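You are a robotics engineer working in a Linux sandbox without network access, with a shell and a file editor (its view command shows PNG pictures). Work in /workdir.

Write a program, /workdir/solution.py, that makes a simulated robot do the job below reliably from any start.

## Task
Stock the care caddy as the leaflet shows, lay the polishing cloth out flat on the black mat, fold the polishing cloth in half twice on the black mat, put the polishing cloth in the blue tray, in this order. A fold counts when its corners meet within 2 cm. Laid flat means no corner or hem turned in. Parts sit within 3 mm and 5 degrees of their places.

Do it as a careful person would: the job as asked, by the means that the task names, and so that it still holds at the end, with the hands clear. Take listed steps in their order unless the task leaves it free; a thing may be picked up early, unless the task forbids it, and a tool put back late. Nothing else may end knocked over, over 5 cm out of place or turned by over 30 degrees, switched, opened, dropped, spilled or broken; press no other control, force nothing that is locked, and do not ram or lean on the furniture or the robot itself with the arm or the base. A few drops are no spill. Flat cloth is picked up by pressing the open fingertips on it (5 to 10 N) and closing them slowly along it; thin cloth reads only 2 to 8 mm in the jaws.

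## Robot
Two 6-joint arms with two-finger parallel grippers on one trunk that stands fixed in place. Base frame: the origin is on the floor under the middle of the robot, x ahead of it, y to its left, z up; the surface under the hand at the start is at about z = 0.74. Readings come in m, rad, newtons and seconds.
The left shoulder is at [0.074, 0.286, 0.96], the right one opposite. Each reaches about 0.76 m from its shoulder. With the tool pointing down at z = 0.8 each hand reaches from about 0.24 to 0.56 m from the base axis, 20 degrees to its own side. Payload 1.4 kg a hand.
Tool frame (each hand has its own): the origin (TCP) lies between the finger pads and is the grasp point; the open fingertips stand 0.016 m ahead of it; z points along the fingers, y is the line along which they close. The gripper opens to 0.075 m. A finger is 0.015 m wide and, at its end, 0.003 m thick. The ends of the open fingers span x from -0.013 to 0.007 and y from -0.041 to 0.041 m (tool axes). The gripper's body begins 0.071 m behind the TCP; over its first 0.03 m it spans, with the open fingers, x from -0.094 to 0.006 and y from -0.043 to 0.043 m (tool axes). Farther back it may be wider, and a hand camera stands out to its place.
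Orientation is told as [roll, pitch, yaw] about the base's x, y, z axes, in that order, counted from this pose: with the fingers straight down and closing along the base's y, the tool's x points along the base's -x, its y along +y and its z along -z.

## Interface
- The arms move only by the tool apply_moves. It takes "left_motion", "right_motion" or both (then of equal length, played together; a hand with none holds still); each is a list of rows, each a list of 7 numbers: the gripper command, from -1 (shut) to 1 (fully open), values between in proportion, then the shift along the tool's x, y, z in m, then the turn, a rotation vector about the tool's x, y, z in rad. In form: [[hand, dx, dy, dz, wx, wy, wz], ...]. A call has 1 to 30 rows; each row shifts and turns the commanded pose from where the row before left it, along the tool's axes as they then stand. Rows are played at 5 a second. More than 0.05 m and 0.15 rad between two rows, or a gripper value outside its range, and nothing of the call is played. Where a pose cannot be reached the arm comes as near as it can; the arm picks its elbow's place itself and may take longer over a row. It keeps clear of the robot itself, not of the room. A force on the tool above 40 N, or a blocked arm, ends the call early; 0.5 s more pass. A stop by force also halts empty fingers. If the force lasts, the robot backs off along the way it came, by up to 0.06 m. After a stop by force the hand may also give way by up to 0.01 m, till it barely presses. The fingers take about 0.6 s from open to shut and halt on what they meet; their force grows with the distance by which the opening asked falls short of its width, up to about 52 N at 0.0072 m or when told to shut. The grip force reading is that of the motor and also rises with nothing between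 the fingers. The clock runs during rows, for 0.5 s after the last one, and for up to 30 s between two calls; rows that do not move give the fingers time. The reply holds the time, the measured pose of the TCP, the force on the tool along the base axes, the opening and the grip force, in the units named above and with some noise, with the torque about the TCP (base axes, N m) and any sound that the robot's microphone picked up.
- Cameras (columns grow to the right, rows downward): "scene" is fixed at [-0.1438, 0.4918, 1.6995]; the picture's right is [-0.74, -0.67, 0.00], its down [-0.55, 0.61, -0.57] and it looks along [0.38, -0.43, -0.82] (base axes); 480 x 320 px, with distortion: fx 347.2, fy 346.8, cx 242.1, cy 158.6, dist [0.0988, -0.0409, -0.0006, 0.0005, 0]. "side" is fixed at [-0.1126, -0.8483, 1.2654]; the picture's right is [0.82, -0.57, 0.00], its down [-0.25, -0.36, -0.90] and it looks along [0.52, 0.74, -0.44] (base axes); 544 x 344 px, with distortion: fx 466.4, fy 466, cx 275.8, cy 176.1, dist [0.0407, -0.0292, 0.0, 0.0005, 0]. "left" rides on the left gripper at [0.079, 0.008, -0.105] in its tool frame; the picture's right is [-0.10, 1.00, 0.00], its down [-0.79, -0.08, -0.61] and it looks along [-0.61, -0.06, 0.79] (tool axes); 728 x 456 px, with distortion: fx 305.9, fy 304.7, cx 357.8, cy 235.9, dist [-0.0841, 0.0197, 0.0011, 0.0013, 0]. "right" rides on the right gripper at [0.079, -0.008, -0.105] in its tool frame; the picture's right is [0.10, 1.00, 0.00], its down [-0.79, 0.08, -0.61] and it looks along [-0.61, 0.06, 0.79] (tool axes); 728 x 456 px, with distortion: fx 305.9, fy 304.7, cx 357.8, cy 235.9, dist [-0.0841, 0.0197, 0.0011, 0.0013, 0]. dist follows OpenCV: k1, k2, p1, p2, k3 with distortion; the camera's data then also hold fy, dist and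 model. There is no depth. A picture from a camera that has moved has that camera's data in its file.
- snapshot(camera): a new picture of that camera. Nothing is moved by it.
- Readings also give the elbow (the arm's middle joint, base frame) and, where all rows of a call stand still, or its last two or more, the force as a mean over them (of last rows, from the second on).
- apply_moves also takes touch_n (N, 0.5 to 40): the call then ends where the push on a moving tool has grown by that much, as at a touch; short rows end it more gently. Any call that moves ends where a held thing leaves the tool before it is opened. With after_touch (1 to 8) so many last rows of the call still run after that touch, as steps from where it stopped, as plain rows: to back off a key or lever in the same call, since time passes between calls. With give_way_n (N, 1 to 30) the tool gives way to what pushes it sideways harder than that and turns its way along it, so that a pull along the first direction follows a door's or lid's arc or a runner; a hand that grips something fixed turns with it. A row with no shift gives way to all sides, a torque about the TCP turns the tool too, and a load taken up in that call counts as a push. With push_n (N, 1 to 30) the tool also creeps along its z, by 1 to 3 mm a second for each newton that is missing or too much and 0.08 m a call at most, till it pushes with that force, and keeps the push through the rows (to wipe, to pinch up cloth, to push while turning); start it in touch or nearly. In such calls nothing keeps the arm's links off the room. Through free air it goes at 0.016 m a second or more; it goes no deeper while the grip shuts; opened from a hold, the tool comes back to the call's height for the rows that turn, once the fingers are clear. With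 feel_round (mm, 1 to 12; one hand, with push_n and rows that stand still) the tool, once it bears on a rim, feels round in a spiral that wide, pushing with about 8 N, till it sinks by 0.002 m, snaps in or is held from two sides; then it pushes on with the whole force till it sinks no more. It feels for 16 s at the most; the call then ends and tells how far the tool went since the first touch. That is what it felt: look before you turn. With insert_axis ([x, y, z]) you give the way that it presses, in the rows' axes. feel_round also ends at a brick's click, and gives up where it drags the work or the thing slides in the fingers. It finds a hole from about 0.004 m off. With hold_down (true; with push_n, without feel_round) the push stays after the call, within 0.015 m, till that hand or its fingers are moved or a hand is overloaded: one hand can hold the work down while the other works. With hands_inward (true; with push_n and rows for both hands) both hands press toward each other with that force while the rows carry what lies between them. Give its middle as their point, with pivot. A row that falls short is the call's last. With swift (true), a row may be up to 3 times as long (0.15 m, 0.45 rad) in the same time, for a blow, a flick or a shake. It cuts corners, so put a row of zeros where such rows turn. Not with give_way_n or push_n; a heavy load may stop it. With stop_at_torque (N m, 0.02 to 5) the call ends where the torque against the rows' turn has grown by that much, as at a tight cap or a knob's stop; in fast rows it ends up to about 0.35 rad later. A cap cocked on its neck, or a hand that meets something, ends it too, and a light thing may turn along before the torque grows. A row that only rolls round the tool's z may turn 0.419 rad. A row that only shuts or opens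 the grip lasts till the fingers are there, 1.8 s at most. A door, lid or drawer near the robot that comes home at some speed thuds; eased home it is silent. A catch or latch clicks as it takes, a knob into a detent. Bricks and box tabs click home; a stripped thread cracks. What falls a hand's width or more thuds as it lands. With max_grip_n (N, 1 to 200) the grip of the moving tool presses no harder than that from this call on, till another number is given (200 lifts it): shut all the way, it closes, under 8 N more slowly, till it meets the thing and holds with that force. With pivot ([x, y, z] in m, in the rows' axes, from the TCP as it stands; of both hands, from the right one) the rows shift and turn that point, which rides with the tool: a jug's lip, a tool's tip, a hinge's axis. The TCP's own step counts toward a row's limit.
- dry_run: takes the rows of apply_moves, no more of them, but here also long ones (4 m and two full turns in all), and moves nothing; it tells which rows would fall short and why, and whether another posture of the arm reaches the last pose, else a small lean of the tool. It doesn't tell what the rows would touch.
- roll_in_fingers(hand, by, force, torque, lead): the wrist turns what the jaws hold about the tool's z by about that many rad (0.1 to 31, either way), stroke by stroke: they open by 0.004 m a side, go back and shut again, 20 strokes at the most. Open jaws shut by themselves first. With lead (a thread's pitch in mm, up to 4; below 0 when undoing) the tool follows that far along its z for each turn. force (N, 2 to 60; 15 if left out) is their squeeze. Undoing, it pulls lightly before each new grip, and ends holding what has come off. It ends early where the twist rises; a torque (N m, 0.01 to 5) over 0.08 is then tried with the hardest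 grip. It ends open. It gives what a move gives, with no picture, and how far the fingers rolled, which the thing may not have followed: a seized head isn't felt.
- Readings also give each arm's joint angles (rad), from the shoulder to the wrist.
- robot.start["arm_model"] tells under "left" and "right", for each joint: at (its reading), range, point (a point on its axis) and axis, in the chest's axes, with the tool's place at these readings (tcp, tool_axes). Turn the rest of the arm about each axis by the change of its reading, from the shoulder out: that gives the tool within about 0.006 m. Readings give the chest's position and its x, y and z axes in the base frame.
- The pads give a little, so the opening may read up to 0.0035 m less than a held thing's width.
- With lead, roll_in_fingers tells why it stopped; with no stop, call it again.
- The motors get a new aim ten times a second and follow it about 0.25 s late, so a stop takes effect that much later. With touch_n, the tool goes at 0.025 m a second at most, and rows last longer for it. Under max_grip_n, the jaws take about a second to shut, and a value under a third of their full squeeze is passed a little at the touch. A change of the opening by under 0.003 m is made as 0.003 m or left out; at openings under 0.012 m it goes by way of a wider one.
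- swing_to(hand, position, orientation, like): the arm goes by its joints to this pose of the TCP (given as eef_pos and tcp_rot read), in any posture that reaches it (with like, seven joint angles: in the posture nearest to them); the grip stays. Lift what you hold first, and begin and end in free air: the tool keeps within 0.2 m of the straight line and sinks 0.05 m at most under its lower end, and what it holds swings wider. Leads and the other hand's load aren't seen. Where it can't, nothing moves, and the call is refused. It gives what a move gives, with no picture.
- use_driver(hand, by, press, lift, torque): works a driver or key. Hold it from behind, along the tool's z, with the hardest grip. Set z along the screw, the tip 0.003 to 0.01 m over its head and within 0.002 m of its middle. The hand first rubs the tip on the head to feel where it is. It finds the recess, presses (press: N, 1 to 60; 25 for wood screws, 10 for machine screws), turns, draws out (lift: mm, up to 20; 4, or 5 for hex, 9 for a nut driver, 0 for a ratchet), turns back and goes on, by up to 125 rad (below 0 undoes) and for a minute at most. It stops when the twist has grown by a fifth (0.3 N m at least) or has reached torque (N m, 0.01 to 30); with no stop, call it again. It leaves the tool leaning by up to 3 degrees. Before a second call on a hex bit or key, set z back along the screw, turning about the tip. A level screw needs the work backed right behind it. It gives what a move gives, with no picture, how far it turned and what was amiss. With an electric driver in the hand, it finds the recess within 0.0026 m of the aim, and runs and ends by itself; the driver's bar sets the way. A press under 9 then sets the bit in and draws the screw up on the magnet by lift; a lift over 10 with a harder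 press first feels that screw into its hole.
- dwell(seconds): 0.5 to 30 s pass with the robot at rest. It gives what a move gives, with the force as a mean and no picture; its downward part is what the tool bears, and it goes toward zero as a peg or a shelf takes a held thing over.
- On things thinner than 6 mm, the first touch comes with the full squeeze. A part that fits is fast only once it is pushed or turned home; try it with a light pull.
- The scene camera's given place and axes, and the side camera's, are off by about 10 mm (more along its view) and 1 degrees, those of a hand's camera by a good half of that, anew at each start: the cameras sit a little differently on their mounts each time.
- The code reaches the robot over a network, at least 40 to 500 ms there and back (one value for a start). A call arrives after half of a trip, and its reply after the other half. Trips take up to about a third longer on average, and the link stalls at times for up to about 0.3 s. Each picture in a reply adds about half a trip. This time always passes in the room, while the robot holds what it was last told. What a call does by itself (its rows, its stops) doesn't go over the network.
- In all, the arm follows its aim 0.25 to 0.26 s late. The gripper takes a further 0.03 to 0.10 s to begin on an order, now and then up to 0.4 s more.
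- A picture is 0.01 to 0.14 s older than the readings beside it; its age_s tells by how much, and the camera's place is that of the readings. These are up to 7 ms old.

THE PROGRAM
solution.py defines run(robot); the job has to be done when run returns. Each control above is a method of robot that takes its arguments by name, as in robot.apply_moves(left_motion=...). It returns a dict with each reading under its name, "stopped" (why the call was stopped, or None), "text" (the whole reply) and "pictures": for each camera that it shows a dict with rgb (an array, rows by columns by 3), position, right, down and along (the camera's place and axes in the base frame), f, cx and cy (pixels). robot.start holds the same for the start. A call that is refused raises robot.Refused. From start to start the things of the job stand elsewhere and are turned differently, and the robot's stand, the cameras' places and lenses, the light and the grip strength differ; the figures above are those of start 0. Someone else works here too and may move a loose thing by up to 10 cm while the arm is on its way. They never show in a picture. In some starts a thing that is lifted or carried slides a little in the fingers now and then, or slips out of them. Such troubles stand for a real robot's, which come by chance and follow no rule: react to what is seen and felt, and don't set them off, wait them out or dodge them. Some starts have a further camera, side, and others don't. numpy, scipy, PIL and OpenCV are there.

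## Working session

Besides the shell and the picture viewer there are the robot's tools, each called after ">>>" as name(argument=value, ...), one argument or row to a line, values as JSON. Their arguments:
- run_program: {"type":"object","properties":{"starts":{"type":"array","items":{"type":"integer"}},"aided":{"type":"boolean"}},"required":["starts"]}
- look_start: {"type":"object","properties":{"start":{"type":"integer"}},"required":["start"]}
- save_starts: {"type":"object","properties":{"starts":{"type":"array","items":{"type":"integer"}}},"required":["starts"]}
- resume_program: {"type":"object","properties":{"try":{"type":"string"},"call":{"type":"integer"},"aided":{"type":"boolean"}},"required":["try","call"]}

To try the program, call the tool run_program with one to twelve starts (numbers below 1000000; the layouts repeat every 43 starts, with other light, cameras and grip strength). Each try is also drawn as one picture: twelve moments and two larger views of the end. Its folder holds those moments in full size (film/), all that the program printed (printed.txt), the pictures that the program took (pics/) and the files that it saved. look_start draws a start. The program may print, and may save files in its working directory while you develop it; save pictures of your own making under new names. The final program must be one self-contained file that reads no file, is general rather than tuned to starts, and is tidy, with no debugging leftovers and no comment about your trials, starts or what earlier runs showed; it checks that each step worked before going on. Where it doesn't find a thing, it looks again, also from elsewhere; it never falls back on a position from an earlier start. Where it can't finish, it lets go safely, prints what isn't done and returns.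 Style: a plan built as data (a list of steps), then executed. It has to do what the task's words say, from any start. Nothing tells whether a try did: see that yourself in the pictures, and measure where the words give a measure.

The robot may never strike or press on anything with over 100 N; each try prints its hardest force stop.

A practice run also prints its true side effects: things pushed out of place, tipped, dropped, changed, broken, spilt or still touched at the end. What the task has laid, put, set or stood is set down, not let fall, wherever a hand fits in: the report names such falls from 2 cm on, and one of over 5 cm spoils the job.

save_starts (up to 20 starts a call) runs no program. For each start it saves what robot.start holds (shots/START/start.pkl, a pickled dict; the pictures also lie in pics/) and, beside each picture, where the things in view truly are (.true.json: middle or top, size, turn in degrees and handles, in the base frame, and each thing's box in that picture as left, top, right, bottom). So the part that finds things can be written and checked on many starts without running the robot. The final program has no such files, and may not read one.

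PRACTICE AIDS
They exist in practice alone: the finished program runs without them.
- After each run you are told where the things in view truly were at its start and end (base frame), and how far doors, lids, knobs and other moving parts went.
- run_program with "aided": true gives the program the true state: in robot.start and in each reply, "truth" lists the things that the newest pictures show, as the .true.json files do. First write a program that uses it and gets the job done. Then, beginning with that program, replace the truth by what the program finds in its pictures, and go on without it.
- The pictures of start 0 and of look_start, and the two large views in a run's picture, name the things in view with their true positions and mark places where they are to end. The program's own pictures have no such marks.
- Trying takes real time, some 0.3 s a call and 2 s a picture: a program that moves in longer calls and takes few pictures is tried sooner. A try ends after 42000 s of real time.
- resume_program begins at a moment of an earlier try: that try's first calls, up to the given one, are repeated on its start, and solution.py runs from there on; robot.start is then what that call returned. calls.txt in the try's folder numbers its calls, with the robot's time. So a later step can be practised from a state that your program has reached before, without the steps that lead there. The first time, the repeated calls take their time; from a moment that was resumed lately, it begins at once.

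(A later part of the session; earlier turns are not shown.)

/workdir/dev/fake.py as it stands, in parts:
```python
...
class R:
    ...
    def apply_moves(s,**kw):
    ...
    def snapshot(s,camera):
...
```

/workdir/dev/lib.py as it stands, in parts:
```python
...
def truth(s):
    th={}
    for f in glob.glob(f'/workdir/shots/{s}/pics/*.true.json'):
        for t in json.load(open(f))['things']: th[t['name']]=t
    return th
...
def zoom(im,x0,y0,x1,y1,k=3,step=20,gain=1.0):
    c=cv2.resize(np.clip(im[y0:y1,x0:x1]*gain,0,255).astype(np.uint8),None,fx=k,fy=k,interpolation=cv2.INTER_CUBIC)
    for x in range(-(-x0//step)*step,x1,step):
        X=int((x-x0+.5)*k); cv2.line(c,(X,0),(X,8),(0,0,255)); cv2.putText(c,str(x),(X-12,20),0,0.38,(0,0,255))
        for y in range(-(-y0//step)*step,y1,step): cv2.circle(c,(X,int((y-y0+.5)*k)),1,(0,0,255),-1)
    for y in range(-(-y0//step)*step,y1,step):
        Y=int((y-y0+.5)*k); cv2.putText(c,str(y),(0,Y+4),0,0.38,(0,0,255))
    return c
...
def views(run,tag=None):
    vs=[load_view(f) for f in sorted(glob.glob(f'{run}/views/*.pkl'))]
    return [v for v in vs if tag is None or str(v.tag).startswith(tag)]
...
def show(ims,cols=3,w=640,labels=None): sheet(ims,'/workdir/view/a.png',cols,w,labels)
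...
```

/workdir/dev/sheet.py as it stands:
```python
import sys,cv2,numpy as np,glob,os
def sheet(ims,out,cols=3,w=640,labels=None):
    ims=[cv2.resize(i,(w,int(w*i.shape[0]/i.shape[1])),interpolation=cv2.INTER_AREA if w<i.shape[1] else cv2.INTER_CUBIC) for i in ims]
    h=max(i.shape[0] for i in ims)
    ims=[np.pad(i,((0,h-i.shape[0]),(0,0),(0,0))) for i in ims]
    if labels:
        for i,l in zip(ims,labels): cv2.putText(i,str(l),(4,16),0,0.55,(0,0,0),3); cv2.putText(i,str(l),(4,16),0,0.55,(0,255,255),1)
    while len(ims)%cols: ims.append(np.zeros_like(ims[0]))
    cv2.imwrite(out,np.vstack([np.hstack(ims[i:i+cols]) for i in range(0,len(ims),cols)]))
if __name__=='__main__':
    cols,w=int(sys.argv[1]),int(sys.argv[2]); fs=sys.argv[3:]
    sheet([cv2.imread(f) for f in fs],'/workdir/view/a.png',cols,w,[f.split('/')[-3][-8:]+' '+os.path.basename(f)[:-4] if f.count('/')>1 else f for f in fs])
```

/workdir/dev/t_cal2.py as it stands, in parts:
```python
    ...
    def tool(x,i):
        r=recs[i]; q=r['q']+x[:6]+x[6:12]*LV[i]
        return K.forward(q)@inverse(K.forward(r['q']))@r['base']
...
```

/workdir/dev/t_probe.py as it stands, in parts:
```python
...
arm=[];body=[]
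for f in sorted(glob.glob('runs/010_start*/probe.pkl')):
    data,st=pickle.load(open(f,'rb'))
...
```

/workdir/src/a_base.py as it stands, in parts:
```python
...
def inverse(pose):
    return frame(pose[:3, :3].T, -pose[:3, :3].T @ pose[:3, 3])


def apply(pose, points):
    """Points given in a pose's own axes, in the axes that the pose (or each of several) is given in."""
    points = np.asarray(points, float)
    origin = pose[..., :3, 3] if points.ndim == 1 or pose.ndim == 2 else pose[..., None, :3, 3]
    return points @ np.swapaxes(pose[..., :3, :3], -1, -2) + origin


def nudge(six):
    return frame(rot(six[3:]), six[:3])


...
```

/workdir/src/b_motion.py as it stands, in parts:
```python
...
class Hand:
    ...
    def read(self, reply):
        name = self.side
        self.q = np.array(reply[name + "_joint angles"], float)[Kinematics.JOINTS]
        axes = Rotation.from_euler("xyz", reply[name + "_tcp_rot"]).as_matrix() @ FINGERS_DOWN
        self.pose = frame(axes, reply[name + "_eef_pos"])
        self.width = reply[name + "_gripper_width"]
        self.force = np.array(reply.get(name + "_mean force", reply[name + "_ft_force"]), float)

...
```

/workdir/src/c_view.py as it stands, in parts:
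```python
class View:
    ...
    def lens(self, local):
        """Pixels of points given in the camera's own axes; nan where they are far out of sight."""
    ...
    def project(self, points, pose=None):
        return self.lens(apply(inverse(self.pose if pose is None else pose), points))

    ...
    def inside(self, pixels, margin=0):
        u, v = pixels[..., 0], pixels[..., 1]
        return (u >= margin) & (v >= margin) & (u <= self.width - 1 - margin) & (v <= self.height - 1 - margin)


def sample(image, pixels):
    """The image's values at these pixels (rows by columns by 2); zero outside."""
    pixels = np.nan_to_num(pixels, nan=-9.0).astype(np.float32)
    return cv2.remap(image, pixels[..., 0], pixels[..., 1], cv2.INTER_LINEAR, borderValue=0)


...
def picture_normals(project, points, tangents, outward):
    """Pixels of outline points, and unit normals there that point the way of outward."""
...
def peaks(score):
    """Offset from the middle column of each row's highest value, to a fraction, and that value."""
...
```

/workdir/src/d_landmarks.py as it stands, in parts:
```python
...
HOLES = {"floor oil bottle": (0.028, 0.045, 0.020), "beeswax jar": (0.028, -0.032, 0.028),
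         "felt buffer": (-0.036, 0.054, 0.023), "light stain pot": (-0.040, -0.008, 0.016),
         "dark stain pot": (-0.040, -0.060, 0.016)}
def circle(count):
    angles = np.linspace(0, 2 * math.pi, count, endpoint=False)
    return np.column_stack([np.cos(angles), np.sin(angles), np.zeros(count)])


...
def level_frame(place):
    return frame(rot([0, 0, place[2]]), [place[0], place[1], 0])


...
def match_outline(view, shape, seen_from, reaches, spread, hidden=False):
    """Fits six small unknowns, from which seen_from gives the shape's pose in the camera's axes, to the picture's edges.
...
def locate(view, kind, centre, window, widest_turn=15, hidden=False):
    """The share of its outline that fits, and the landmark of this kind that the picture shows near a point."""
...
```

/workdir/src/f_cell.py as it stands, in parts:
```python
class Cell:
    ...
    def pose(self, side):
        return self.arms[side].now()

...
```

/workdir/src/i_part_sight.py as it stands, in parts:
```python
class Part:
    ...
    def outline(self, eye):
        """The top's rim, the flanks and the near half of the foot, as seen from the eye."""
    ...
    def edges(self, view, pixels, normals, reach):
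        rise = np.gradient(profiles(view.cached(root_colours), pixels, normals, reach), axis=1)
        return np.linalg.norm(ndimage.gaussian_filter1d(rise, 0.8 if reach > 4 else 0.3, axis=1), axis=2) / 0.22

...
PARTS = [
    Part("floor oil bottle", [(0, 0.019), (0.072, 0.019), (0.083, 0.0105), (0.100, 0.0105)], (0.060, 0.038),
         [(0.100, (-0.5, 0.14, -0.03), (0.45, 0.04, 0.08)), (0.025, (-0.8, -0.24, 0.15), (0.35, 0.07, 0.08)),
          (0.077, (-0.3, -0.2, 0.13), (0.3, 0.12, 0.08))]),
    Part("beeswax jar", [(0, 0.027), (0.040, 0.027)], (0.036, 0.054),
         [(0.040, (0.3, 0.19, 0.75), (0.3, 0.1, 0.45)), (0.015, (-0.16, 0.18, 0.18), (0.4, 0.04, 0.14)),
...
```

```bash
cd /workdir && for s in 4 17 33 22; do echo == $s; cut -c1-190 runs/049_start$s/log.txt | sed 's/  */ /g' | grep -v seated | sed -n 2,9p; done; grep -h RESULT runs/049_start*/log.txt | cut -d']' -f2-4 | awk '{printf "%s;", $0} END {print ""}' | sed 's/  */ /g; s/RESULT//g; s/True/T/g; s/False/F/g' | cut -c1-2600
```

```text
== 4
[15 t21.9 r34] floor oil bottle {'floor': [3.0, -2.0], 'light': [2.0, -2.0], 'beesw': [2.0, -3.0], 'felt ': [4.0, -1.0], 'dark ': [4.0, -0.0]}
[22 t30.6 r46] fetch [array([ 0.311, -0.372, 0.828, -16.284, 8. ]), array([ 0.453, -0.253, 0.828, 6.793, 8. ])] 0.0353 [-0.39 -0.37 0.86]
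[28 t37.1 r59] hover [-1.015 -0.606 4.713] six [ 3.85 -5.916 0.283] [-0.272 0.149 0.195] stood [ 3.256 0.351 63.528] [0.888 0.143] [ 1.3 0.6 -1.1]
[32 t40.0 r65] RESULT False True [81. 1.] [0.73, 0.808] 113 [0.423, -0.295, 0.753] -90.0
[35 t43.3 r69] beeswax jar {'light': [1.0, -2.0], 'beesw': [2.0, -2.0], 'felt ': [4.0, -1.0], 'dark ': [3.0, -0.0]}
[46 t55.5 r85] fetch [array([ 0.22 , -0.407, 0.804, 40.951, 0. ]), array([ 0.457, -0.328, 0.804, -34.239, 0. ])] 0.0528 [-0.57 0.12 0.04]
[52 t62.8 r98] hover [ 0.168 -0.302 4.72 ] six [-6.199 -0.899 -0.321] [-0.687 0.2 0.15 ] stood [ 1.231 0.559 38.92 ] [0.108 0.073] [ 2. -0.3 -1. ]
[56 t65.5 r103] RESULT False True [-1. -1.] [0.752, 0.792] 0 [0.423, -0.295, 0.753] -90.0
== 17
[15 t21.3 r36] floor oil bottle {'light': [10.0, -4.0], 'floor': [9.0, -2.0], 'felt ': [10.0, -5.0], 'beesw': [12.0, -2.0], 'dark ': [11.0, -1.0]}
[24 t32.1 r50] fetch [array([ 0.202, -0.491, 0.85 , -53.102, 8. ]), array([ 0.461, -0.355, 0.85 , -7.786, 8. ])] 0.0357 [ 0.54 -0.49 0.16]
[25 t33.8 r53] note apply_moves {} {'stopped': 'stopped in row 6 (right hand): the held thing left the tool; the commanded pose is now the measured one', 'stopped in row 6 (right hand)': 
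[28 t36.7 r57] LOST {'name': 'floor oil bottle', 'centre': [0.24, -0.545, 0.759], 'size': [0.038, 0.038, 0.1], 'yaw': 53.0, 'tilt': 90, 'foot_top_z': [0.739, 0.779]}
[38 t51.3 r78] TROUBLE the floor oil bottle was not found standing on the table
[41 t54.3 r82] beeswax jar {'light': [10.0, -5.0], 'felt ': [11.0, -7.0], 'beesw': [12.0, -4.0], 'dark ': [12.0, -3.0]}
[50 t64.5 r96] fetch [array([ 0.303, -0.323, 0.804, -20.738, 8. ]), array([ 0.46 , -0.432, 0.804, -18.256, 8. ])] 0.0525 [-0.43 0.04 -0.06]
[57 t72.0 r110] hover [-1.763 0.87 2.833] six [ 4.429 -1.219 -0.669] [-0.369 0.146 0.103] stood [ 8.45 -0.133 40.323] [ 0.29 -0.146] [ 0.5 0.2 -1.1]
== 33
[15 t22.0 r39] floor oil bottle {'floor': [-3.0, -15.0], 'light': [-1.0, -11.0], 'beesw': [-6.0, -11.0], 'dark ': [-2.0, -7.0], 'felt ': [-6.0, -7.0]}
[22 t30.7 r52] fetch [array([ 0.372, -0.44 , 0.828, -24.281, 8. ]), array([ 0.45 , -0.267, 0.828, 4.872, 8. ])] 0.0356 [-0.12 0.18 2.9 ]
[29 t37.8 r67] hover [-1.547 0.866 4.774] six [ 2.95 -4.424 1.027] [-0.075 0.309 0.341] stood [11.484 1.334 59.788] [0.843 0.035] [-1.3 -0.8 -1.6]
[35 t42.1 r76] hover [-0.494 0.464 7.434] six [-4.542 -1.681 2.532] [-0.118 0.33 0.027] stood [13.086 -0.404 59.148] [0.785 0.042] [-1.1 -0.3 -0.7]
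[36 t43.5 r78] down [ 0.551 -0.932 -4.172] [-1.2 0. 0.8]
[37 t44.9 r81] floor [ 0.562 -1.152 -4.971] [-2.4 1.1 11.7]
[41 t48.0 r87] RESULT True False [-56. 1.] [0.749, 0.817] 98 [0.423, -0.295, 0.753] -90.0
[44 t51.2 r92] beeswax jar {'light': [-1.0, -11.0], 'beesw': [-6.0, -12.0], 'dark ': [-2.0, -8.0], 'felt ': [-6.0, -8.0]}
== 22
[15 t29.8 r43] floor oil bottle {'felt ': [14.0, -5.0], 'light': [11.0, -3.0], 'dark ': [12.0, -5.0], 'beesw': [12.0, -5.0], 'floor': [12.0, -4.0]}
[18 t35.7 r50] note apply_moves {} {'right hand out of reach, approached as far as the arm can': "row 1 (row 1: the arm would meet the robot's body; short by 0.014 m and 0.017 rad)"}
[19 t37.0 r52] note apply_moves {} {'right hand out of reach, approached as far as the arm can': "row 1 (row 1: the arm would meet the robot's body; short by 0.019 m and 0.017 rad)"}
[19 t37.0 r52] fetch None 0.062 [ 1.2 -0.2 0.7]
[20 t38.2 r53] note apply_moves {} {'right hand out of reach, approached as far as the arm can': "row 1 (row 1: the arm would meet the robot's body; short by 0.004 m and 0.017 rad)"}
[22 t39.7 r56] LOST {'name': 'floor oil bottle', 'centre': [0.232, -0.237, 0.79], 'size': [0.038, 0.038, 0.1], 'yaw': -135.0, 'tilt': 0, 'foot_top_z': [0.74, 0.84]}
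[24 t42.5 r59] floor oil bottle {'felt ': [14.0, -5.0], 'light': [10.0, -3.0], 'dark ': [11.0, -5.0], 'beesw': [13.0, -7.0], 'floor': [12.0, -4.0]}
[25 t45.7 r62] note apply_moves {} {'right hand out of reach, approached as far as the arm can': "row 5 (row 5: the arm would meet the robot's body; short by 0.006 m and 0.017 rad)"}
  T T [-1. 1.] [0.752, 0.852] 0 [0.423, -0.295, 0.753;  T T [-3. 1.] [0.749, 0.809] 18 [0.423, -0.295, 0.753;  T T [-1. -0.] [0.752, 0.8] 0 [0.423, -0.295, 0.753;  T T [-2. 1.] [0.752, 0.799] 0 [0.423, -0.295, 0.753;  T T [-1. -0.] [0.752, 0.852] 0 [0.573, -0.345, 0.753;  T T [-3. -1.] [0.752, 0.792] 0 [0.573, -0.345, 0.753;  T T [ 0. -0.] [0.752, 0.8] 0 [0.573, -0.345, 0.753;  T T [ 4. -6.] [0.747, 0.806] 59 [0.573, -0.345, 0.753;  F T [ 6. -3.] [0.751, 0.802] 56 [0.573, -0.345, 0.753;  T T [-5. 0.] [0.752, 0.792] 0 [0.423, -0.395, 0.753;  T F [-1. -1.] [0.752, 0.8] 0 [0.423, -0.395, 0.753;  T T [-2. 1.] [0.752, 0.799] 0 [0.423, -0.395, 0.753;  T T [-1. 0.] [0.752, 0.852] 0 [0.423, -0.195, 0.753;  T T [-1. 0.] [0.749, 0.809] 18 [0.423, -0.195, 0.753;  T T [ 0. -1.] [0.752, 0.8] 0 [0.423, -0.195, 0.753;  T T [-2. 2.] [0.752, 0.799] 0 [0.423, -0.195, 0.753;  T T [ 5. -1.] [0.749, 0.803] 58 [0.423, -0.195, 0.753;  T T [-4. -0.] [0.752, 0.792] 0 [0.423, -0.245, 0.753;  T T [-1. 1.] [0.752, 0.8] 0 [0.423, -0.245, 0.753;  T T [-1. 1.] [0.752, 0.799] 0 [0.423, -0.245, 0.753;  T T [ 8. -6.] [0.747, 0.809] 50 [0.423, -0.245, 0.753;  T T [ 0. -0.] [0.752, 0.852] 0 [0.423, -0.295, 0.753;  T T [-1. 1.] [0.752, 0.8] 0 [0.423, -0.295, 0.753;  T F [-2. -1.] [0.752, 0.799] 0 [0.423, -0.295, 0.753;  T F [ 7. -8.] [0.754, 0.801] 67 [0.423, -0.295, 0.753;  T T [-1. -1.] [0.752, 0.852] 0 [0.423, -0.245, 0.753;  T T [-4. -0.] [0.752, 0.792] 0 [0.423, -0.245, 0.753;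  T T [1. 1.] [0.752, 0.8] 0 [0.423, -0.245, 0.753;  T T [-2. -0.] [0.752, 0.799] 0 [0.423, -0.245, 0.753;  T F [-56. 1.] [0.749, 0.817] 98 [0.423, -0.295, 0.753;  T T [-2. 1.] [0.751, 0.807] 18 [0.423, -0.295, 0.753;  T T [-2. -1.] [0.752, 0.799] 0 [0.423, -0.295, 0.753;  T T [-2. -1.] [0.752, 0.852] 0 [0.423, -0.445, 0.753;  T T [-5. 0.] [0.752, 0.792] 0 [0.423, -0.445, 0.753;  T T [-1. -1.] [0.752, 0.8] 0 [0.423, -0.445, 0.753;  T T [-1. -0.] [0.752, 0.799] 0 [0.423, -0.445, 0.753;  T T [1. 1.] [0.752, 0.799] 0 [0.423, -0.445, 0.753;  F T [81. 1.] [0.73, 0.808] 113 [0.423, -0.295, 0.753;  F T [-1. -1.] [0.752, 0.792] 0 [0.423, -0.295, 0.753;  F T [ 0. -0.] [0.752, 0.8] 0 [0.423, -0.295, 0.753;  F F [-1. 1.] [0.752, 0.799] 0 [0.423, -0.295, 0.753;  T T [-1. -0.] [0.752, 0.852] 0 [0.573, -0.345, 0.753;  T T [ 0. -0.] [0.752, 0.792] 0 [0.573, -0.345, 0.753;  F T [-2. -1.] [0.748, 0.816] 22 [0.573, -0.345, 0.753;  T T [ 1. -2.] [0.752, 0.799] 0 [0.573, -0.345, 0.753;  F T [5. 1.] [0.749, 0.803] 58 [0.573, -0.345, 0.753;  T T [ 1. -1.] [0.752, 0.852] 0 [0.423, -0.395, 0.753;  T T [-4. 0.] [0.75, 0.807] 18 [0.423, -0
```

```bash
cd /workdir && cat > dev/t.py <<'E'
from lib import *
ims=[];L=[]
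def over(v,shape,pose,im,col):
    pts=shape.outline(apply(inverse(pose),v.pose[:3,3]))[0]
    for p in v.project(apply(pose,pts)):
        if np.isfinite(p).all(): cv2.circle(im,tuple(np.round(p*2+.5).astype(int)),1,col,-1)
for s,calls in ((5,(58,63,65,67)),(5,(144,150,152,156)),(33,(30,34,38,42))):
    vs=views(f'runs/049_start{s}')
    for c in calls:
        v=min(vs,key=lambda v:abs(int(v.name[:3])-c)+0.6*(int(v.name[:3])>c)); im=cv2.resize(v.rgb[...,::-1],None,fx=2,fy=2,interpolation=cv2.INTER_CUBIC)
        ims.append(im[100:800,400:1100][::-1,::-1].copy()); L.append(f'{s} {v.name} {v.tag}')
show(ims,4,480,L)
E
./py dev/t.py
```

```text
(no output)
```

View /workdir/view/a.png

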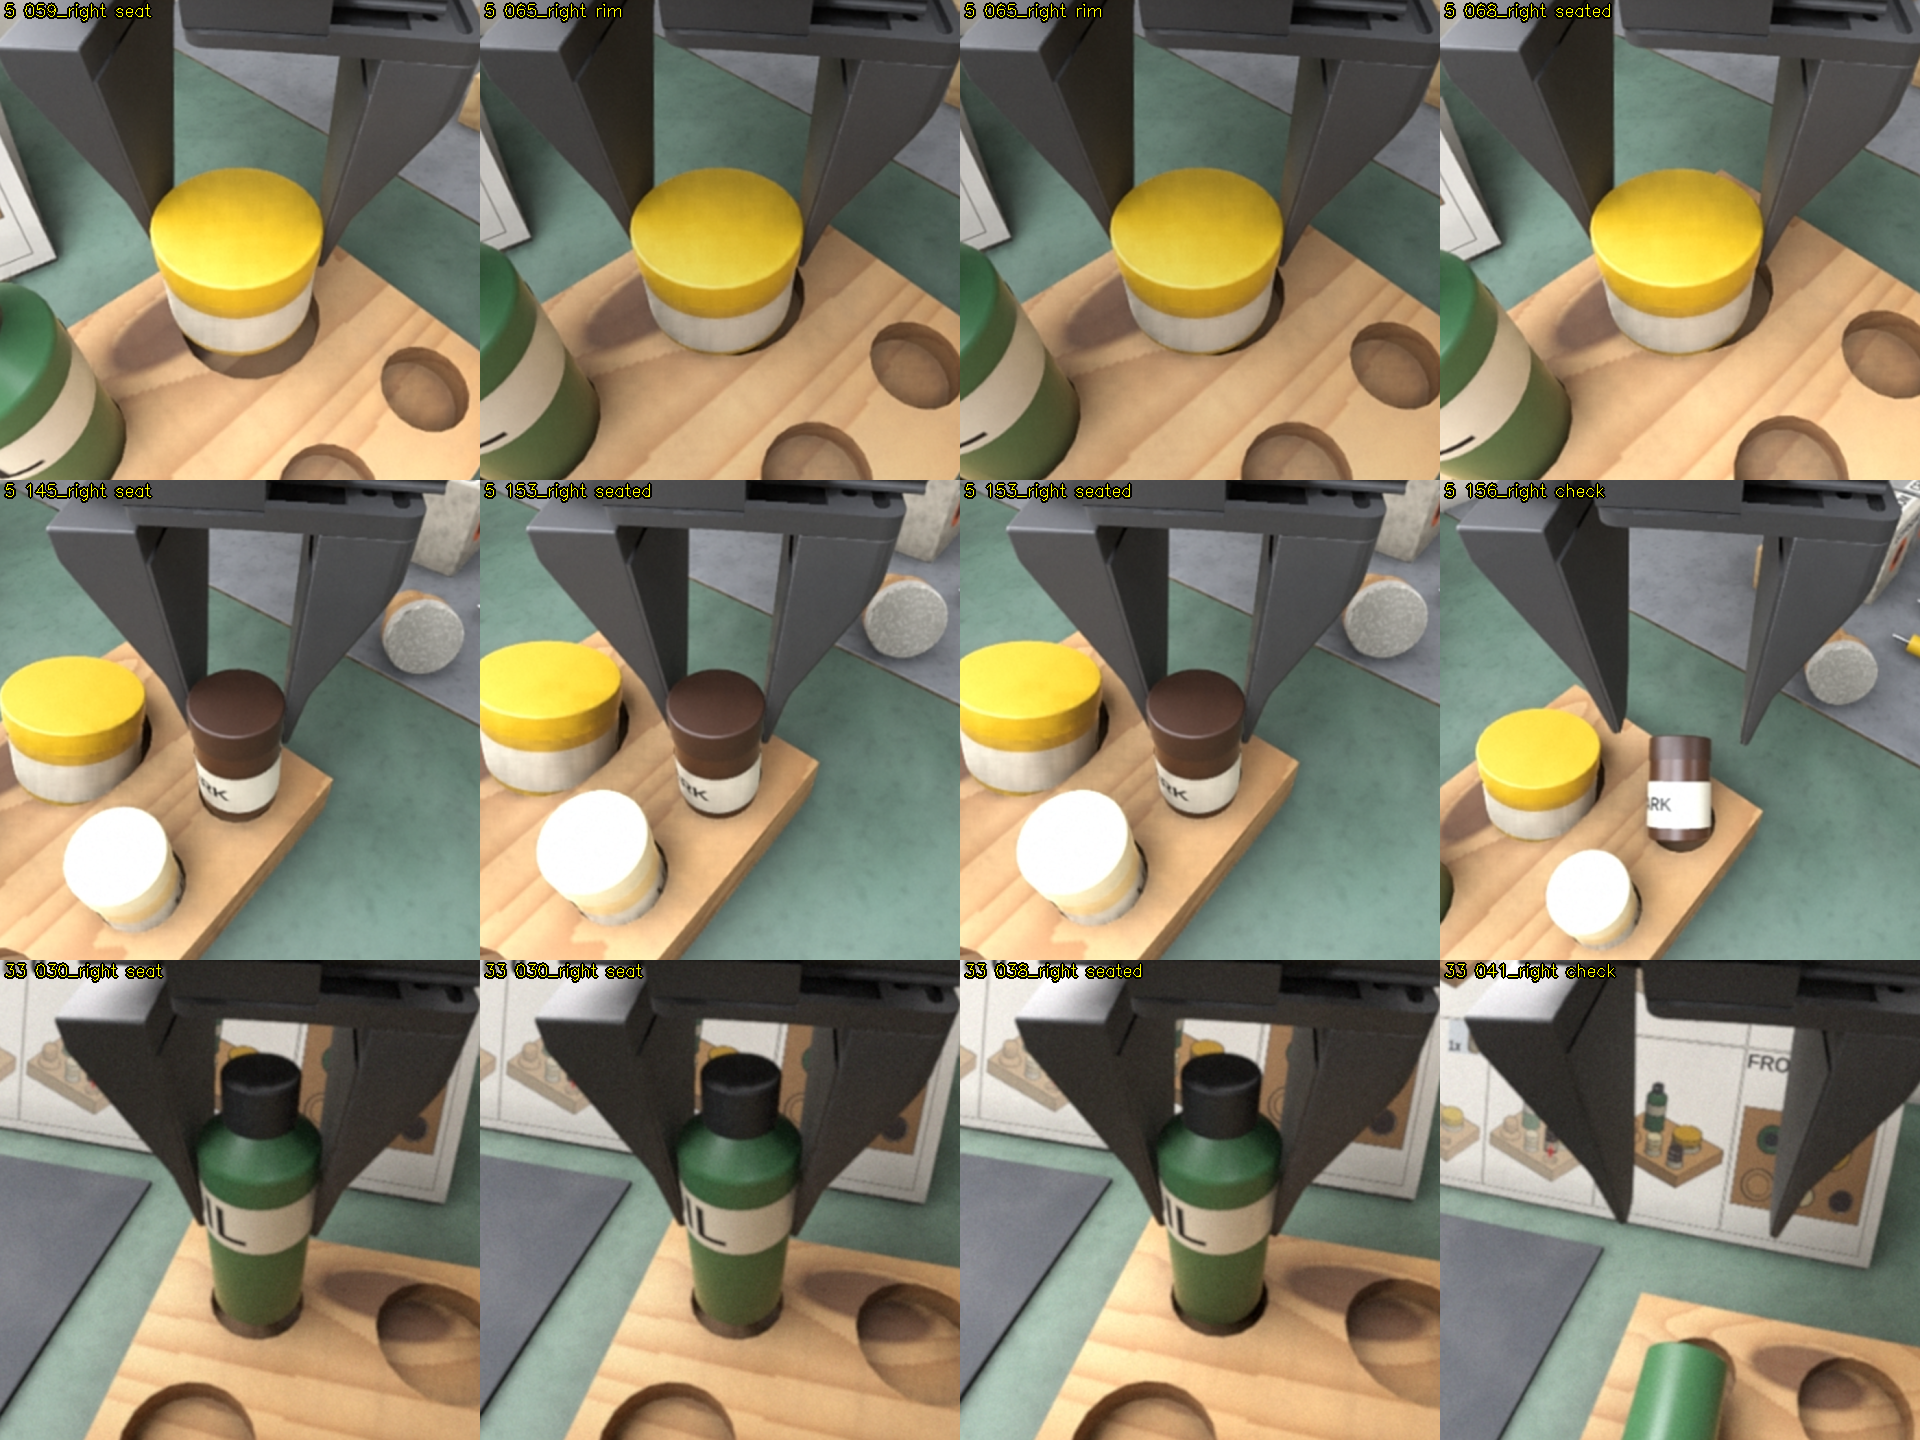

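```bash
cd /workdir && cat > dev/t_holes.py <<'E'
from lib import *
from scipy import optimize
D=[]
for r in sorted(glob.glob('runs/010_start*')):
    for v in views(r,'parts')[3:]:
        sc,cd=locate(v,Caddy,v.mat[:2]+[0.07,-0.325],0.05)
        if cd is None: continue
        local=inverse(v.pose)@level_frame(cd.place); f=match_outline(v,cd,lambda x:local@nudge(x),(8,4,3),[0.02]*3+[0.05]*3)
        D.append((v,cd,local@nudge(f[0])))
names=list(HOLES); H=np.array([HOLES[n] for n in names])
for it in range(3):
    obs=[]; Z=[]
    for k,(v,cd,local) in enumerate(D):
        f=match_outline(v,cd,lambda x:local@nudge(x),(4,3),[0.02]*3+[0.05]*3); local=local@nudge(f[0]); D[k]=(v,cd,local)
        pts,tan,out=cd.outline(None); px,nr=picture_normals(lambda p:v.lens(apply(local,p)),pts,tan,out)
        off,st=peaks(cd.edges(v,px,nr,4)); ok=(st>1)&v.inside(px,5)&(sample((~v.hidden).astype(np.float32),px[None])[0]>.99)
        scale=np.sum((v.lens(apply(local,pts+1e-3*out))-px)*nr,1)
        Z.append(np.where(ok,off/scale,np.nan))
    Z=np.array(Z); med=np.nanmedian(Z,0); print('rect sides mm',np.nanmedian(Z[:,:120].reshape(-1,4,30),axis=(0,2)).round(2),'share',np.isfinite(Z[:,:120].reshape(-1,4,30)).mean((0,2)).round(2))
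    ring=circle(28)
    for i,n in enumerate(names):
        m=med[120+28*i:][:28]; ok=np.isfinite(m); a=np.linalg.lstsq(np.c_[ring[:,:2],np.ones(28)][ok],-m[ok],rcond=None)[0]
        HOLES[n]=tuple(np.array(HOLES[n])+a/1000)
        if it==2: print(n,(np.array(HOLES[n])*1000).round(2),'res',np.std(m[ok]+np.c_[ring[:,:2],np.ones(28)][ok]@a).round(2),np.isfinite(Z[:,120+28*i:][:,:28]).mean().round(2))
ims=[];L=[]
for s in (39,13):
  for P in PARTS:
    vs=[v for v in views(f'runs/049_start{s}','seat') if v.tag=='seat' and abs(v.opening-P.grip_width+0.0015)<0.0025]
    vs=[v for v in vs if np.hypot(*(np.array(v.truth[P.name]['centre'])-v.tool[:3,3])[:2])<0.04]
    v=vs[0]; im=zoom(v.rgb[...,::-1],290,60,470,330,3,20,1.1); ims.append(im); L.append(f'{s} {v.name}')
show(ims,5,400,L)
E
./py dev/t_holes.py 2>&1 | grep -v -i warn
```

```text
rect sides mm [0.13 0.06 0.07 0.09] share [0.98 0.83 0.95 0.85]
rect sides mm [ 0.03  0.    0.02 -0.01] share [0.98 0.83 0.95 0.85]
rect sides mm [ 0.01 -0.    0.   -0.  ] share [0.98 0.83 0.95 0.85]
floor oil bottle [27.76 44.71 19.6 ] res 0.05 0.93
beeswax jar [ 25.6  -33.93  27.57] res 0.11 0.99
felt buffer [-35.95  53.71  22.66] res 0.04 0.94
light stain pot [-39.91  -8.03  15.7 ] res 0.04 0.92
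dark stain pot [-39.9  -59.74  15.69] res 0.04 0.89
```

View /workdir/view/a.png

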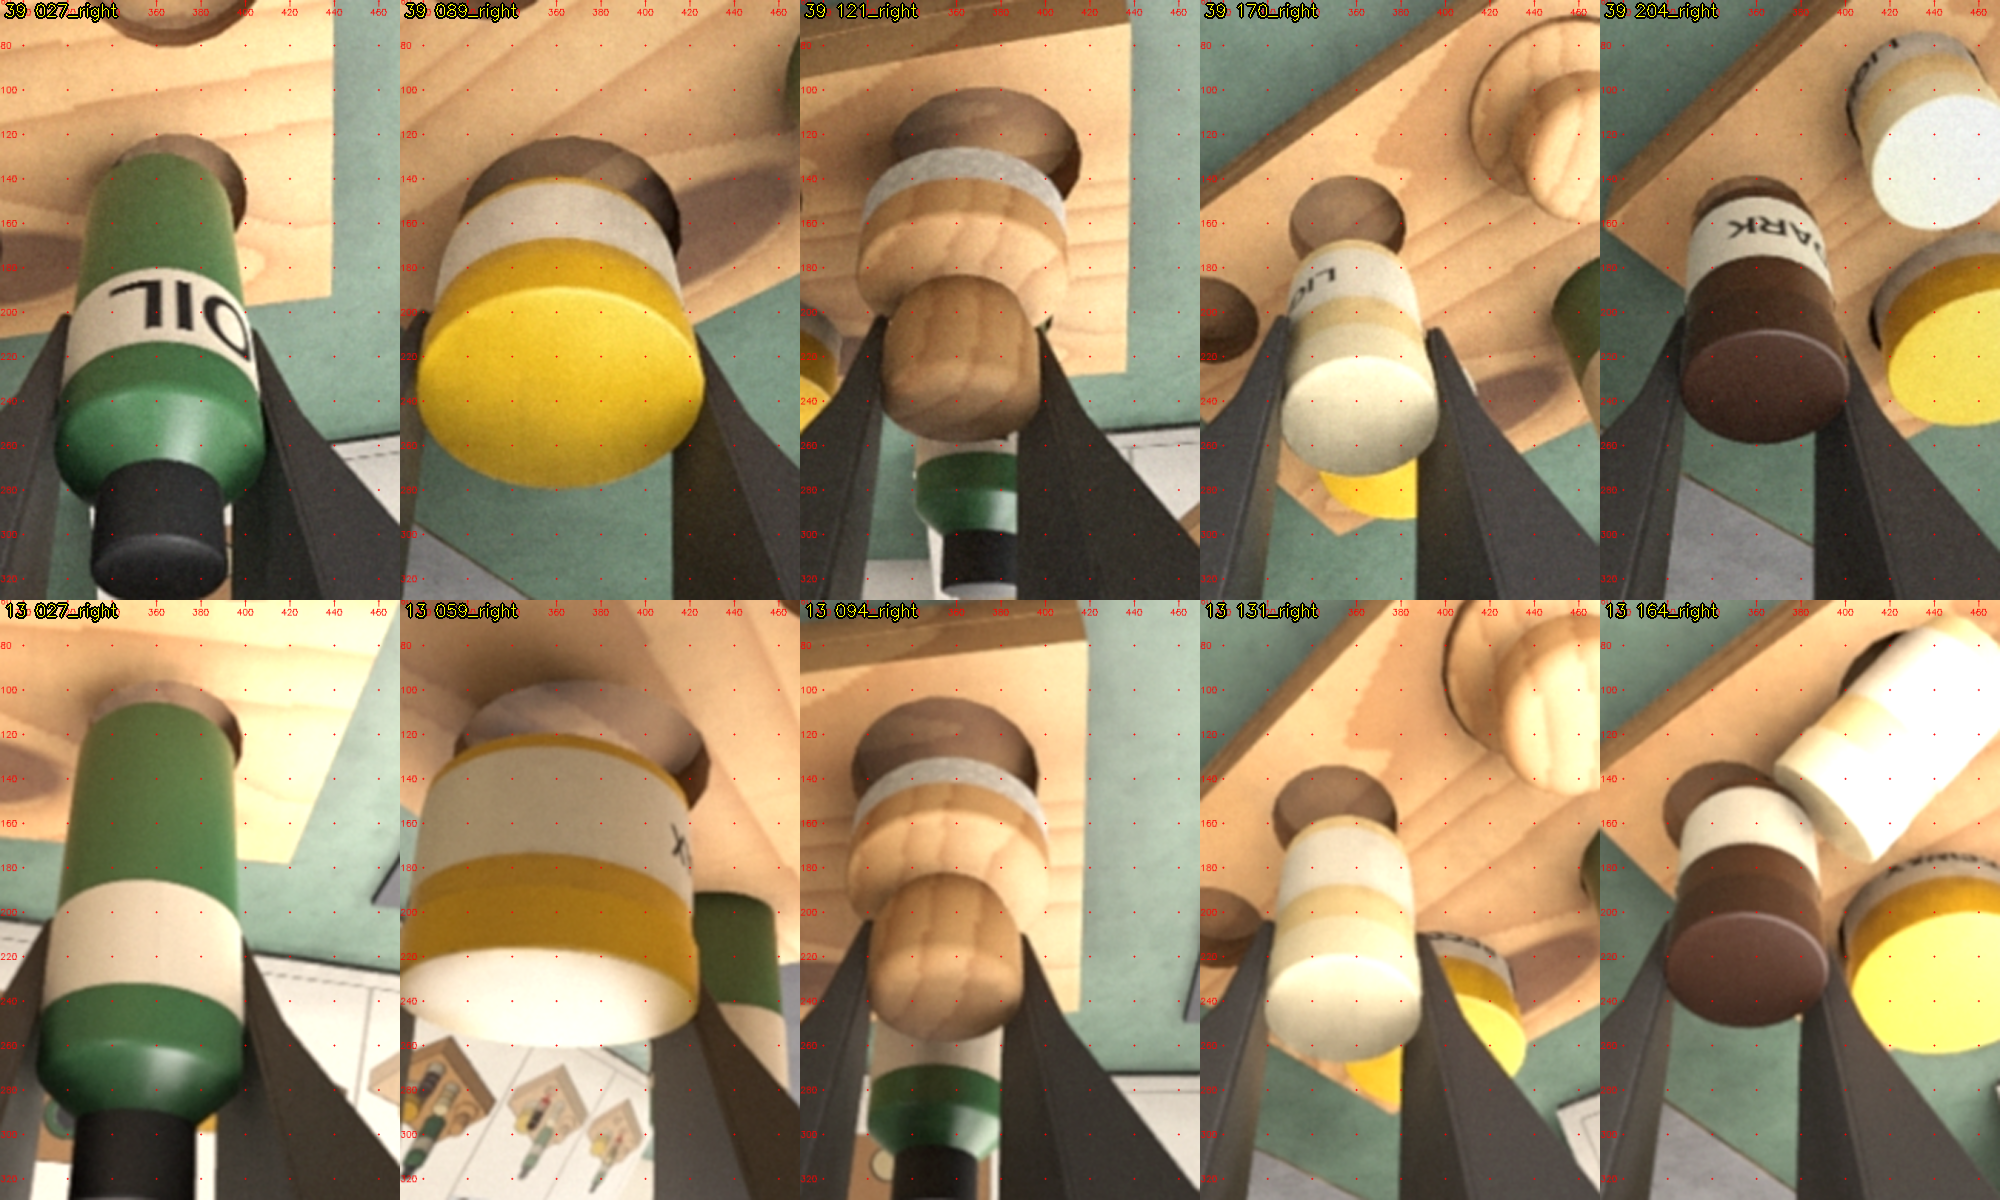

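```bash
cd /workdir && grep -B1 -A2 "left the tool" runs/049_start*/log.txt | grep -v -E "^--" | sed 's/  */ /g; s/runs.049_//; s/log.txt//' | cut -c1-200 | grep -E "fetch|left the|LOST|RESULT"; cat > dev/t.py <<'E'
from lib import *
ims=[];L=[]
for r in sorted(glob.glob('runs/049_start*')):
    log=open(r+'/log.txt').read()
    for m in re.finditer(r'\[(\d+) t[^\n]*left the tool',log):
        n=int(m[1]); vs=views(r); a=[v for v in vs if int(v.name[:3])<n][-1:]+[v for v in vs if int(v.name[:3])>n][:2]
        for v in a: ims.append(v.rgb[::-1,::-1,::-1].copy()); L.append(r[9:]+' '+v.name+' '+v.tag)
show(ims,3,560,L)
E
./py dev/t.py; sed -n 22,27p runs/049_start17/calls.txt | cut -c1-200
```

```text
start17/-[24 t32.1 r50] fetch [array([ 0.202, -0.491, 0.85 , -53.102, 8. ]), array([ 0.461, -0.355, 0.85 , -7.786, 8. ])] 0.0357 [ 0.54 -0.49 0.16]
start17/:[25 t33.8 r53] note apply_moves {} {'stopped': 'stopped in row 6 (right hand): the held thing left the tool; the commanded pose is now the measured one', 'stopped in row 6 (right hand)': 'the
start17/-[28 t36.7 r57] LOST {'name': 'floor oil bottle', 'centre': [0.24, -0.545, 0.759], 'size': [0.038, 0.038, 0.1], 'yaw': 53.0, 'tilt': 90, 'foot_top_z': [0.739, 0.779]}
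start17/-[145 t159.0 r254] fetch [array([ 0.225, -0.354, 0.81 , -63.01 , 0. ]), array([ 0.397, -0.461, 0.81 , -55.756, 0. ])] 0.0283 [-0.21 0.24 -0.05]
start17/:[146 t161.5 r258] note apply_moves {} {'stopped': 'stopped in row 10 (right hand): the held thing left the tool; the commanded pose is now the measured one', 'stopped in row 10 (right hand)':
start17/-[149 t164.0 r262] LOST {'name': 'dark stain pot', 'centre': [0.26, -0.516, 0.755], 'size': [0.03, 0.03, 0.047], 'yaw': -126.0, 'tilt': 89, 'foot_top_z': [0.735, 0.775]}
start5/-[84 t144.0 r232] fetch [array([ 0.324, -0.556, 0.812, -44.061, 16. ]), array([ 0.403, -0.341, 0.812, -6.813, 16. ])] 0.0272 [ 0.07 0.26 -0.05]
start5/:[85 t146.0 r235] note apply_moves {} {'stopped': 'stopped in row 5 (right hand): the held thing left the tool; the commanded pose is now the measured one', 'stopped in row 5 (right hand)': 'th
start5/-[88 t149.2 r239] LOST {'name': 'felt buffer', 'centre': [0.377, -0.612, 0.759], 'size': [0.044, 0.044, 0.048], 'yaw': 76.0, 'tilt': 105, 'foot_top_z': [0.727, 0.792]}
22 29.3 s snapshot
23 30.4 s apply_moves
24 32.1 s apply_moves
25 33.8 s apply_moves
26 35.6 s apply_moves
27 36.7 s apply_moves
```

View /workdir/view/a.png

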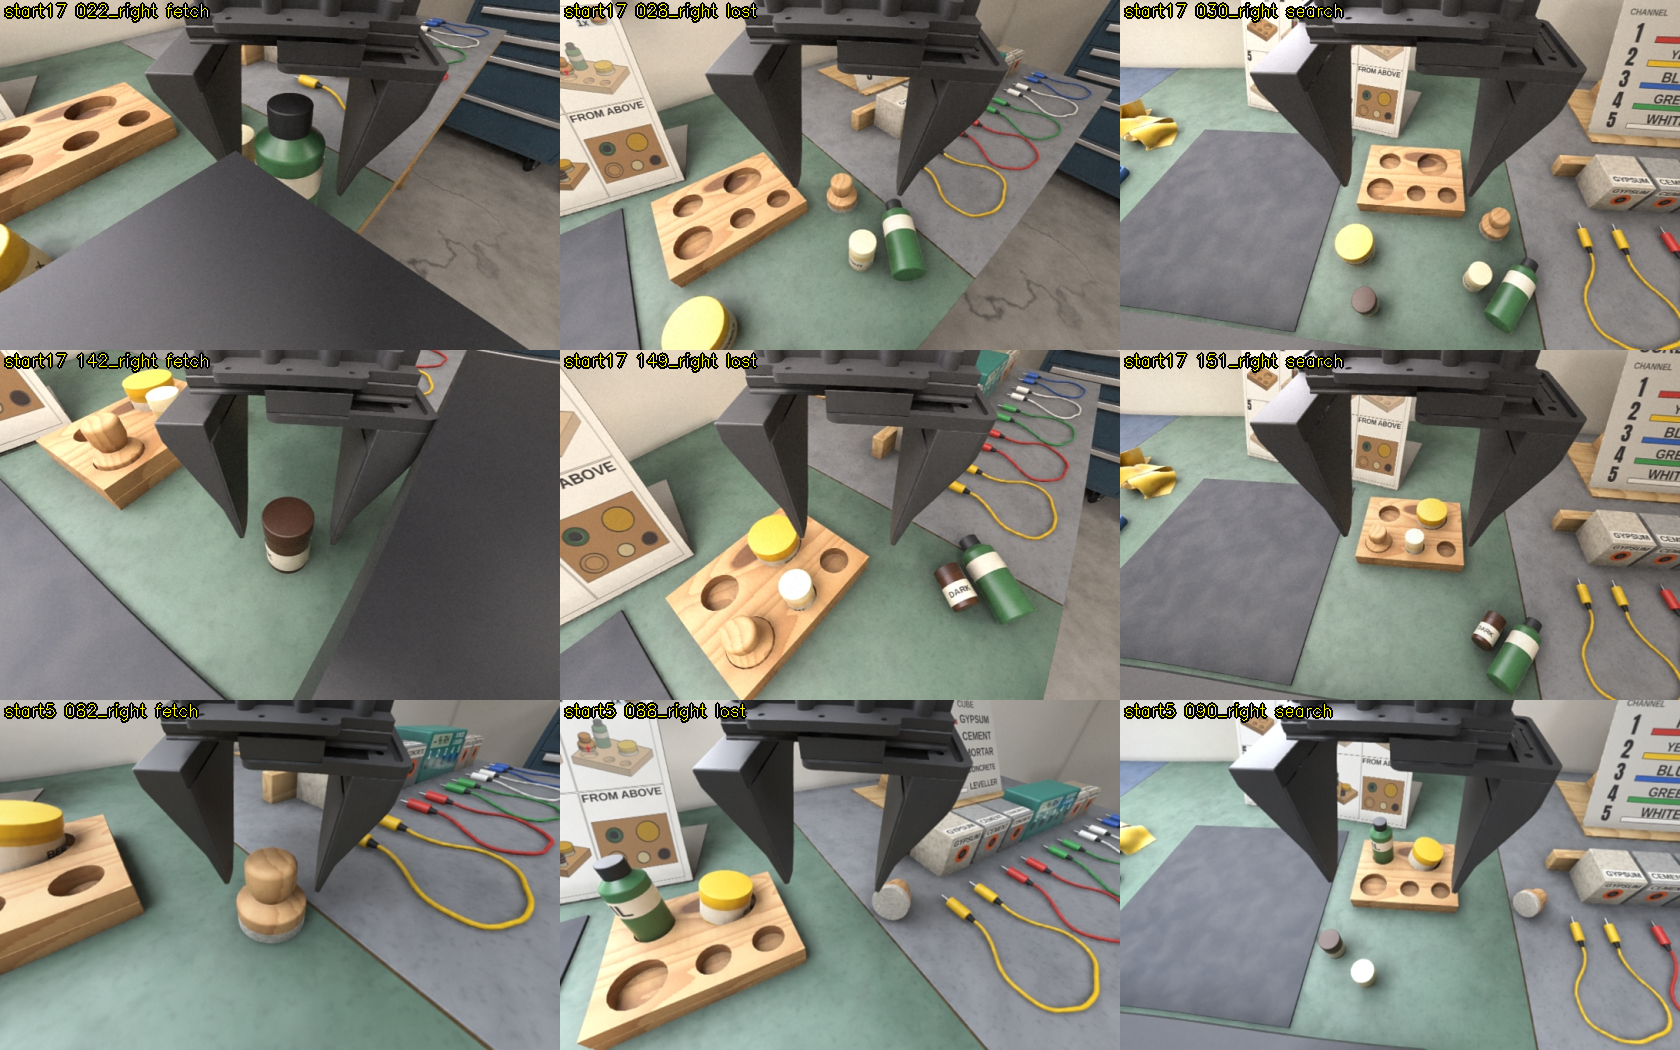

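```bash
cd /workdir && cat > solution.py <<'E'
import numpy as np, cv2
def run(robot):
    def look(i):
        r = robot.snapshot(camera='right'); cv2.imwrite(f's{i:02d}.png', r['pictures']['right']['rgb'][::-1, ::-1, ::-1])
        return [(t['centre'], t['tilt']) for t in r['truth'] if t['name'] == 'floor oil bottle']
    print(look(0))
    s, c = np.sin(np.radians(8)), np.cos(np.radians(8))
    for i in range(1, 12):
        r = robot.apply_moves(right_motion=[[-1, -0.008*s, 0, -0.008*c, 0, 0, 0]] if i < 9 else [[-1, -0.015, 0.015, 0, 0, 0, 0]]*2)
        print(i, r['t'], r['right_eef_pos'], r['right_gripper_width'], r['right_grip_force'], (r['stopped'] or '')[:60], look(i))
E
```

```text
(no output)
```

>>> resume_program(
  try="049_start17",
  call=24,
  aided=true,
)

```text
start 17: the program ran to its end; ended at 44 s after 23 calls; force stops 0; side effects: ck oil is still touched; picture: runs/050_start17/film.png
truly, at the start (base frame, m): floor oil bottle middle [0.191, -0.484, 0.79], turned 1.0 degrees; beeswax jar middle [0.285, -0.32, 0.76], turned -64.0 degrees; felt buffer middle [0.339, -0.532, 0.764], turned 134.0 degrees; light stain pot middle [0.254, -0.492, 0.763], turned -174.0 degrees; dark stain pot middle [0.21, -0.35, 0.763], turned 122.0 degrees; polishing cloth middle [0.518, 0.268, 0.762], its own corners [[0.482, 0.276, 0.741], [0.483, 0.174, 0.741], [0.467, 0.266, 0.764], [0.613, 0.344, 0.742]], 20% lying open; black mat top [0.353, -0.07, 0.744], turned -90.0 degrees; tray top [0.288, 0.291, 0.744], turned -84.0 degrees; care caddy middle [0.423, -0.395, 0.753], turned -90.0 degrees; blue tray middle [0.288, 0.291, 0.75], turned -84.0 degrees; yellow plug middle [0.33, -0.68, 0.747], turned -90.0 degrees; leaflet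 middle [0.678, -0.173, 0.873], turned -103.0 degrees; yellow lead middle [0.231, -0.71, 0.743]; yellow plug middle [0.33, -0.74, 0.747], turned -90.0 degrees; gypsum cube middle [0.423, -0.748, 0.775], turned -90.0 degrees
truly, at the end (base frame, m): floor oil bottle middle [0.317, -0.5, 0.861], turned 1.0 degrees; beeswax jar middle [0.285, -0.32, 0.76], turned -64.0 degrees; felt buffer middle [0.339, -0.532, 0.764], turned 134.0 degrees; light stain pot middle [0.254, -0.492, 0.763], turned -174.0 degrees; dark stain pot middle [0.21, -0.35, 0.763], turned 122.0 degrees; polishing cloth middle [0.518, 0.268, 0.762], its own corners [[0.482, 0.276, 0.741], [0.483, 0.174, 0.741], [0.467, 0.266, 0.764], [0.613, 0.344, 0.742]], 20% lying open; black mat top [0.353, -0.07, 0.744], turned -90.0 degrees; tray top [0.288, 0.291, 0.744], turned -84.0 degrees; care caddy middle [0.423, -0.395, 0.753], turned -90.0 degrees; yellow plug middle [0.33, -0.68, 0.747], turned -90.0 degrees; blue tray middle [0.288, 0.291, 0.75], turned -84.0 degrees; yellow lead middle [0.231, -0.71, 0.743]; yellow plug middle [0.33, -0.74, 0.747], turned -90.0 degrees; shipping label middle [0.323, 0.555, 0.815], turned -90.0 degrees; gypsum cube middle [0.423, -0.748, 0.775], turned -90.0 degrees; label feeder middle [0.349, 0.555, 0.777], turned -90.0 degrees
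[([0.192, -0.484, 0.79], 0)]
1 33.1 [0.1914, -0.4759, 0.8022] 0.0357 51.8  [([0.19, -0.481, 0.794], 0)]
2 34.1 [0.1922, -0.4758, 0.8093] 0.0357 52.1  [([0.19, -0.482, 0.801], 0)]
3 35.1 [0.1921, -0.4757, 0.8165] 0.0357 52.7  [([0.19, -0.482, 0.808], 0)]
4 36.1 [0.1928, -0.4769, 0.8247] 0.0357 51.5  [([0.191, -0.483, 0.816], 0)]
5 37.1 [0.1943, -0.4789, 0.8327] 0.0357 51.8  [([0.193, -0.485, 0.824], 0)]
6 38.1 [0.1935, -0.4783, 0.841] 0.0355 51.3  [([0.192, -0.485, 0.832], 1)]
7 39.1 [0.1934, -0.4776, 0.8487] 0.0355 51.6  [([0.192, -0.484, 0.84], 1)]
8 40.1 [0.1938, -0.4782, 0.8561] 0.0355 51.5  [([0.192, -0.485, 0.847], 1)]
9 41.3 [0.2357, -0.4864, 0.863] 0.0355 51.4  [([0.234, -0.493, 0.855], 1)]
10 42.5 [0.276, -0.4898, 0.8661] 0.0355 51.6  [([0.275, -0.496, 0.858], 1)]
11 43.8 [0.318, -0.494, 0.868] 0.0355 51.8  [([0.317, -0.5, 0.861], 1)]
```

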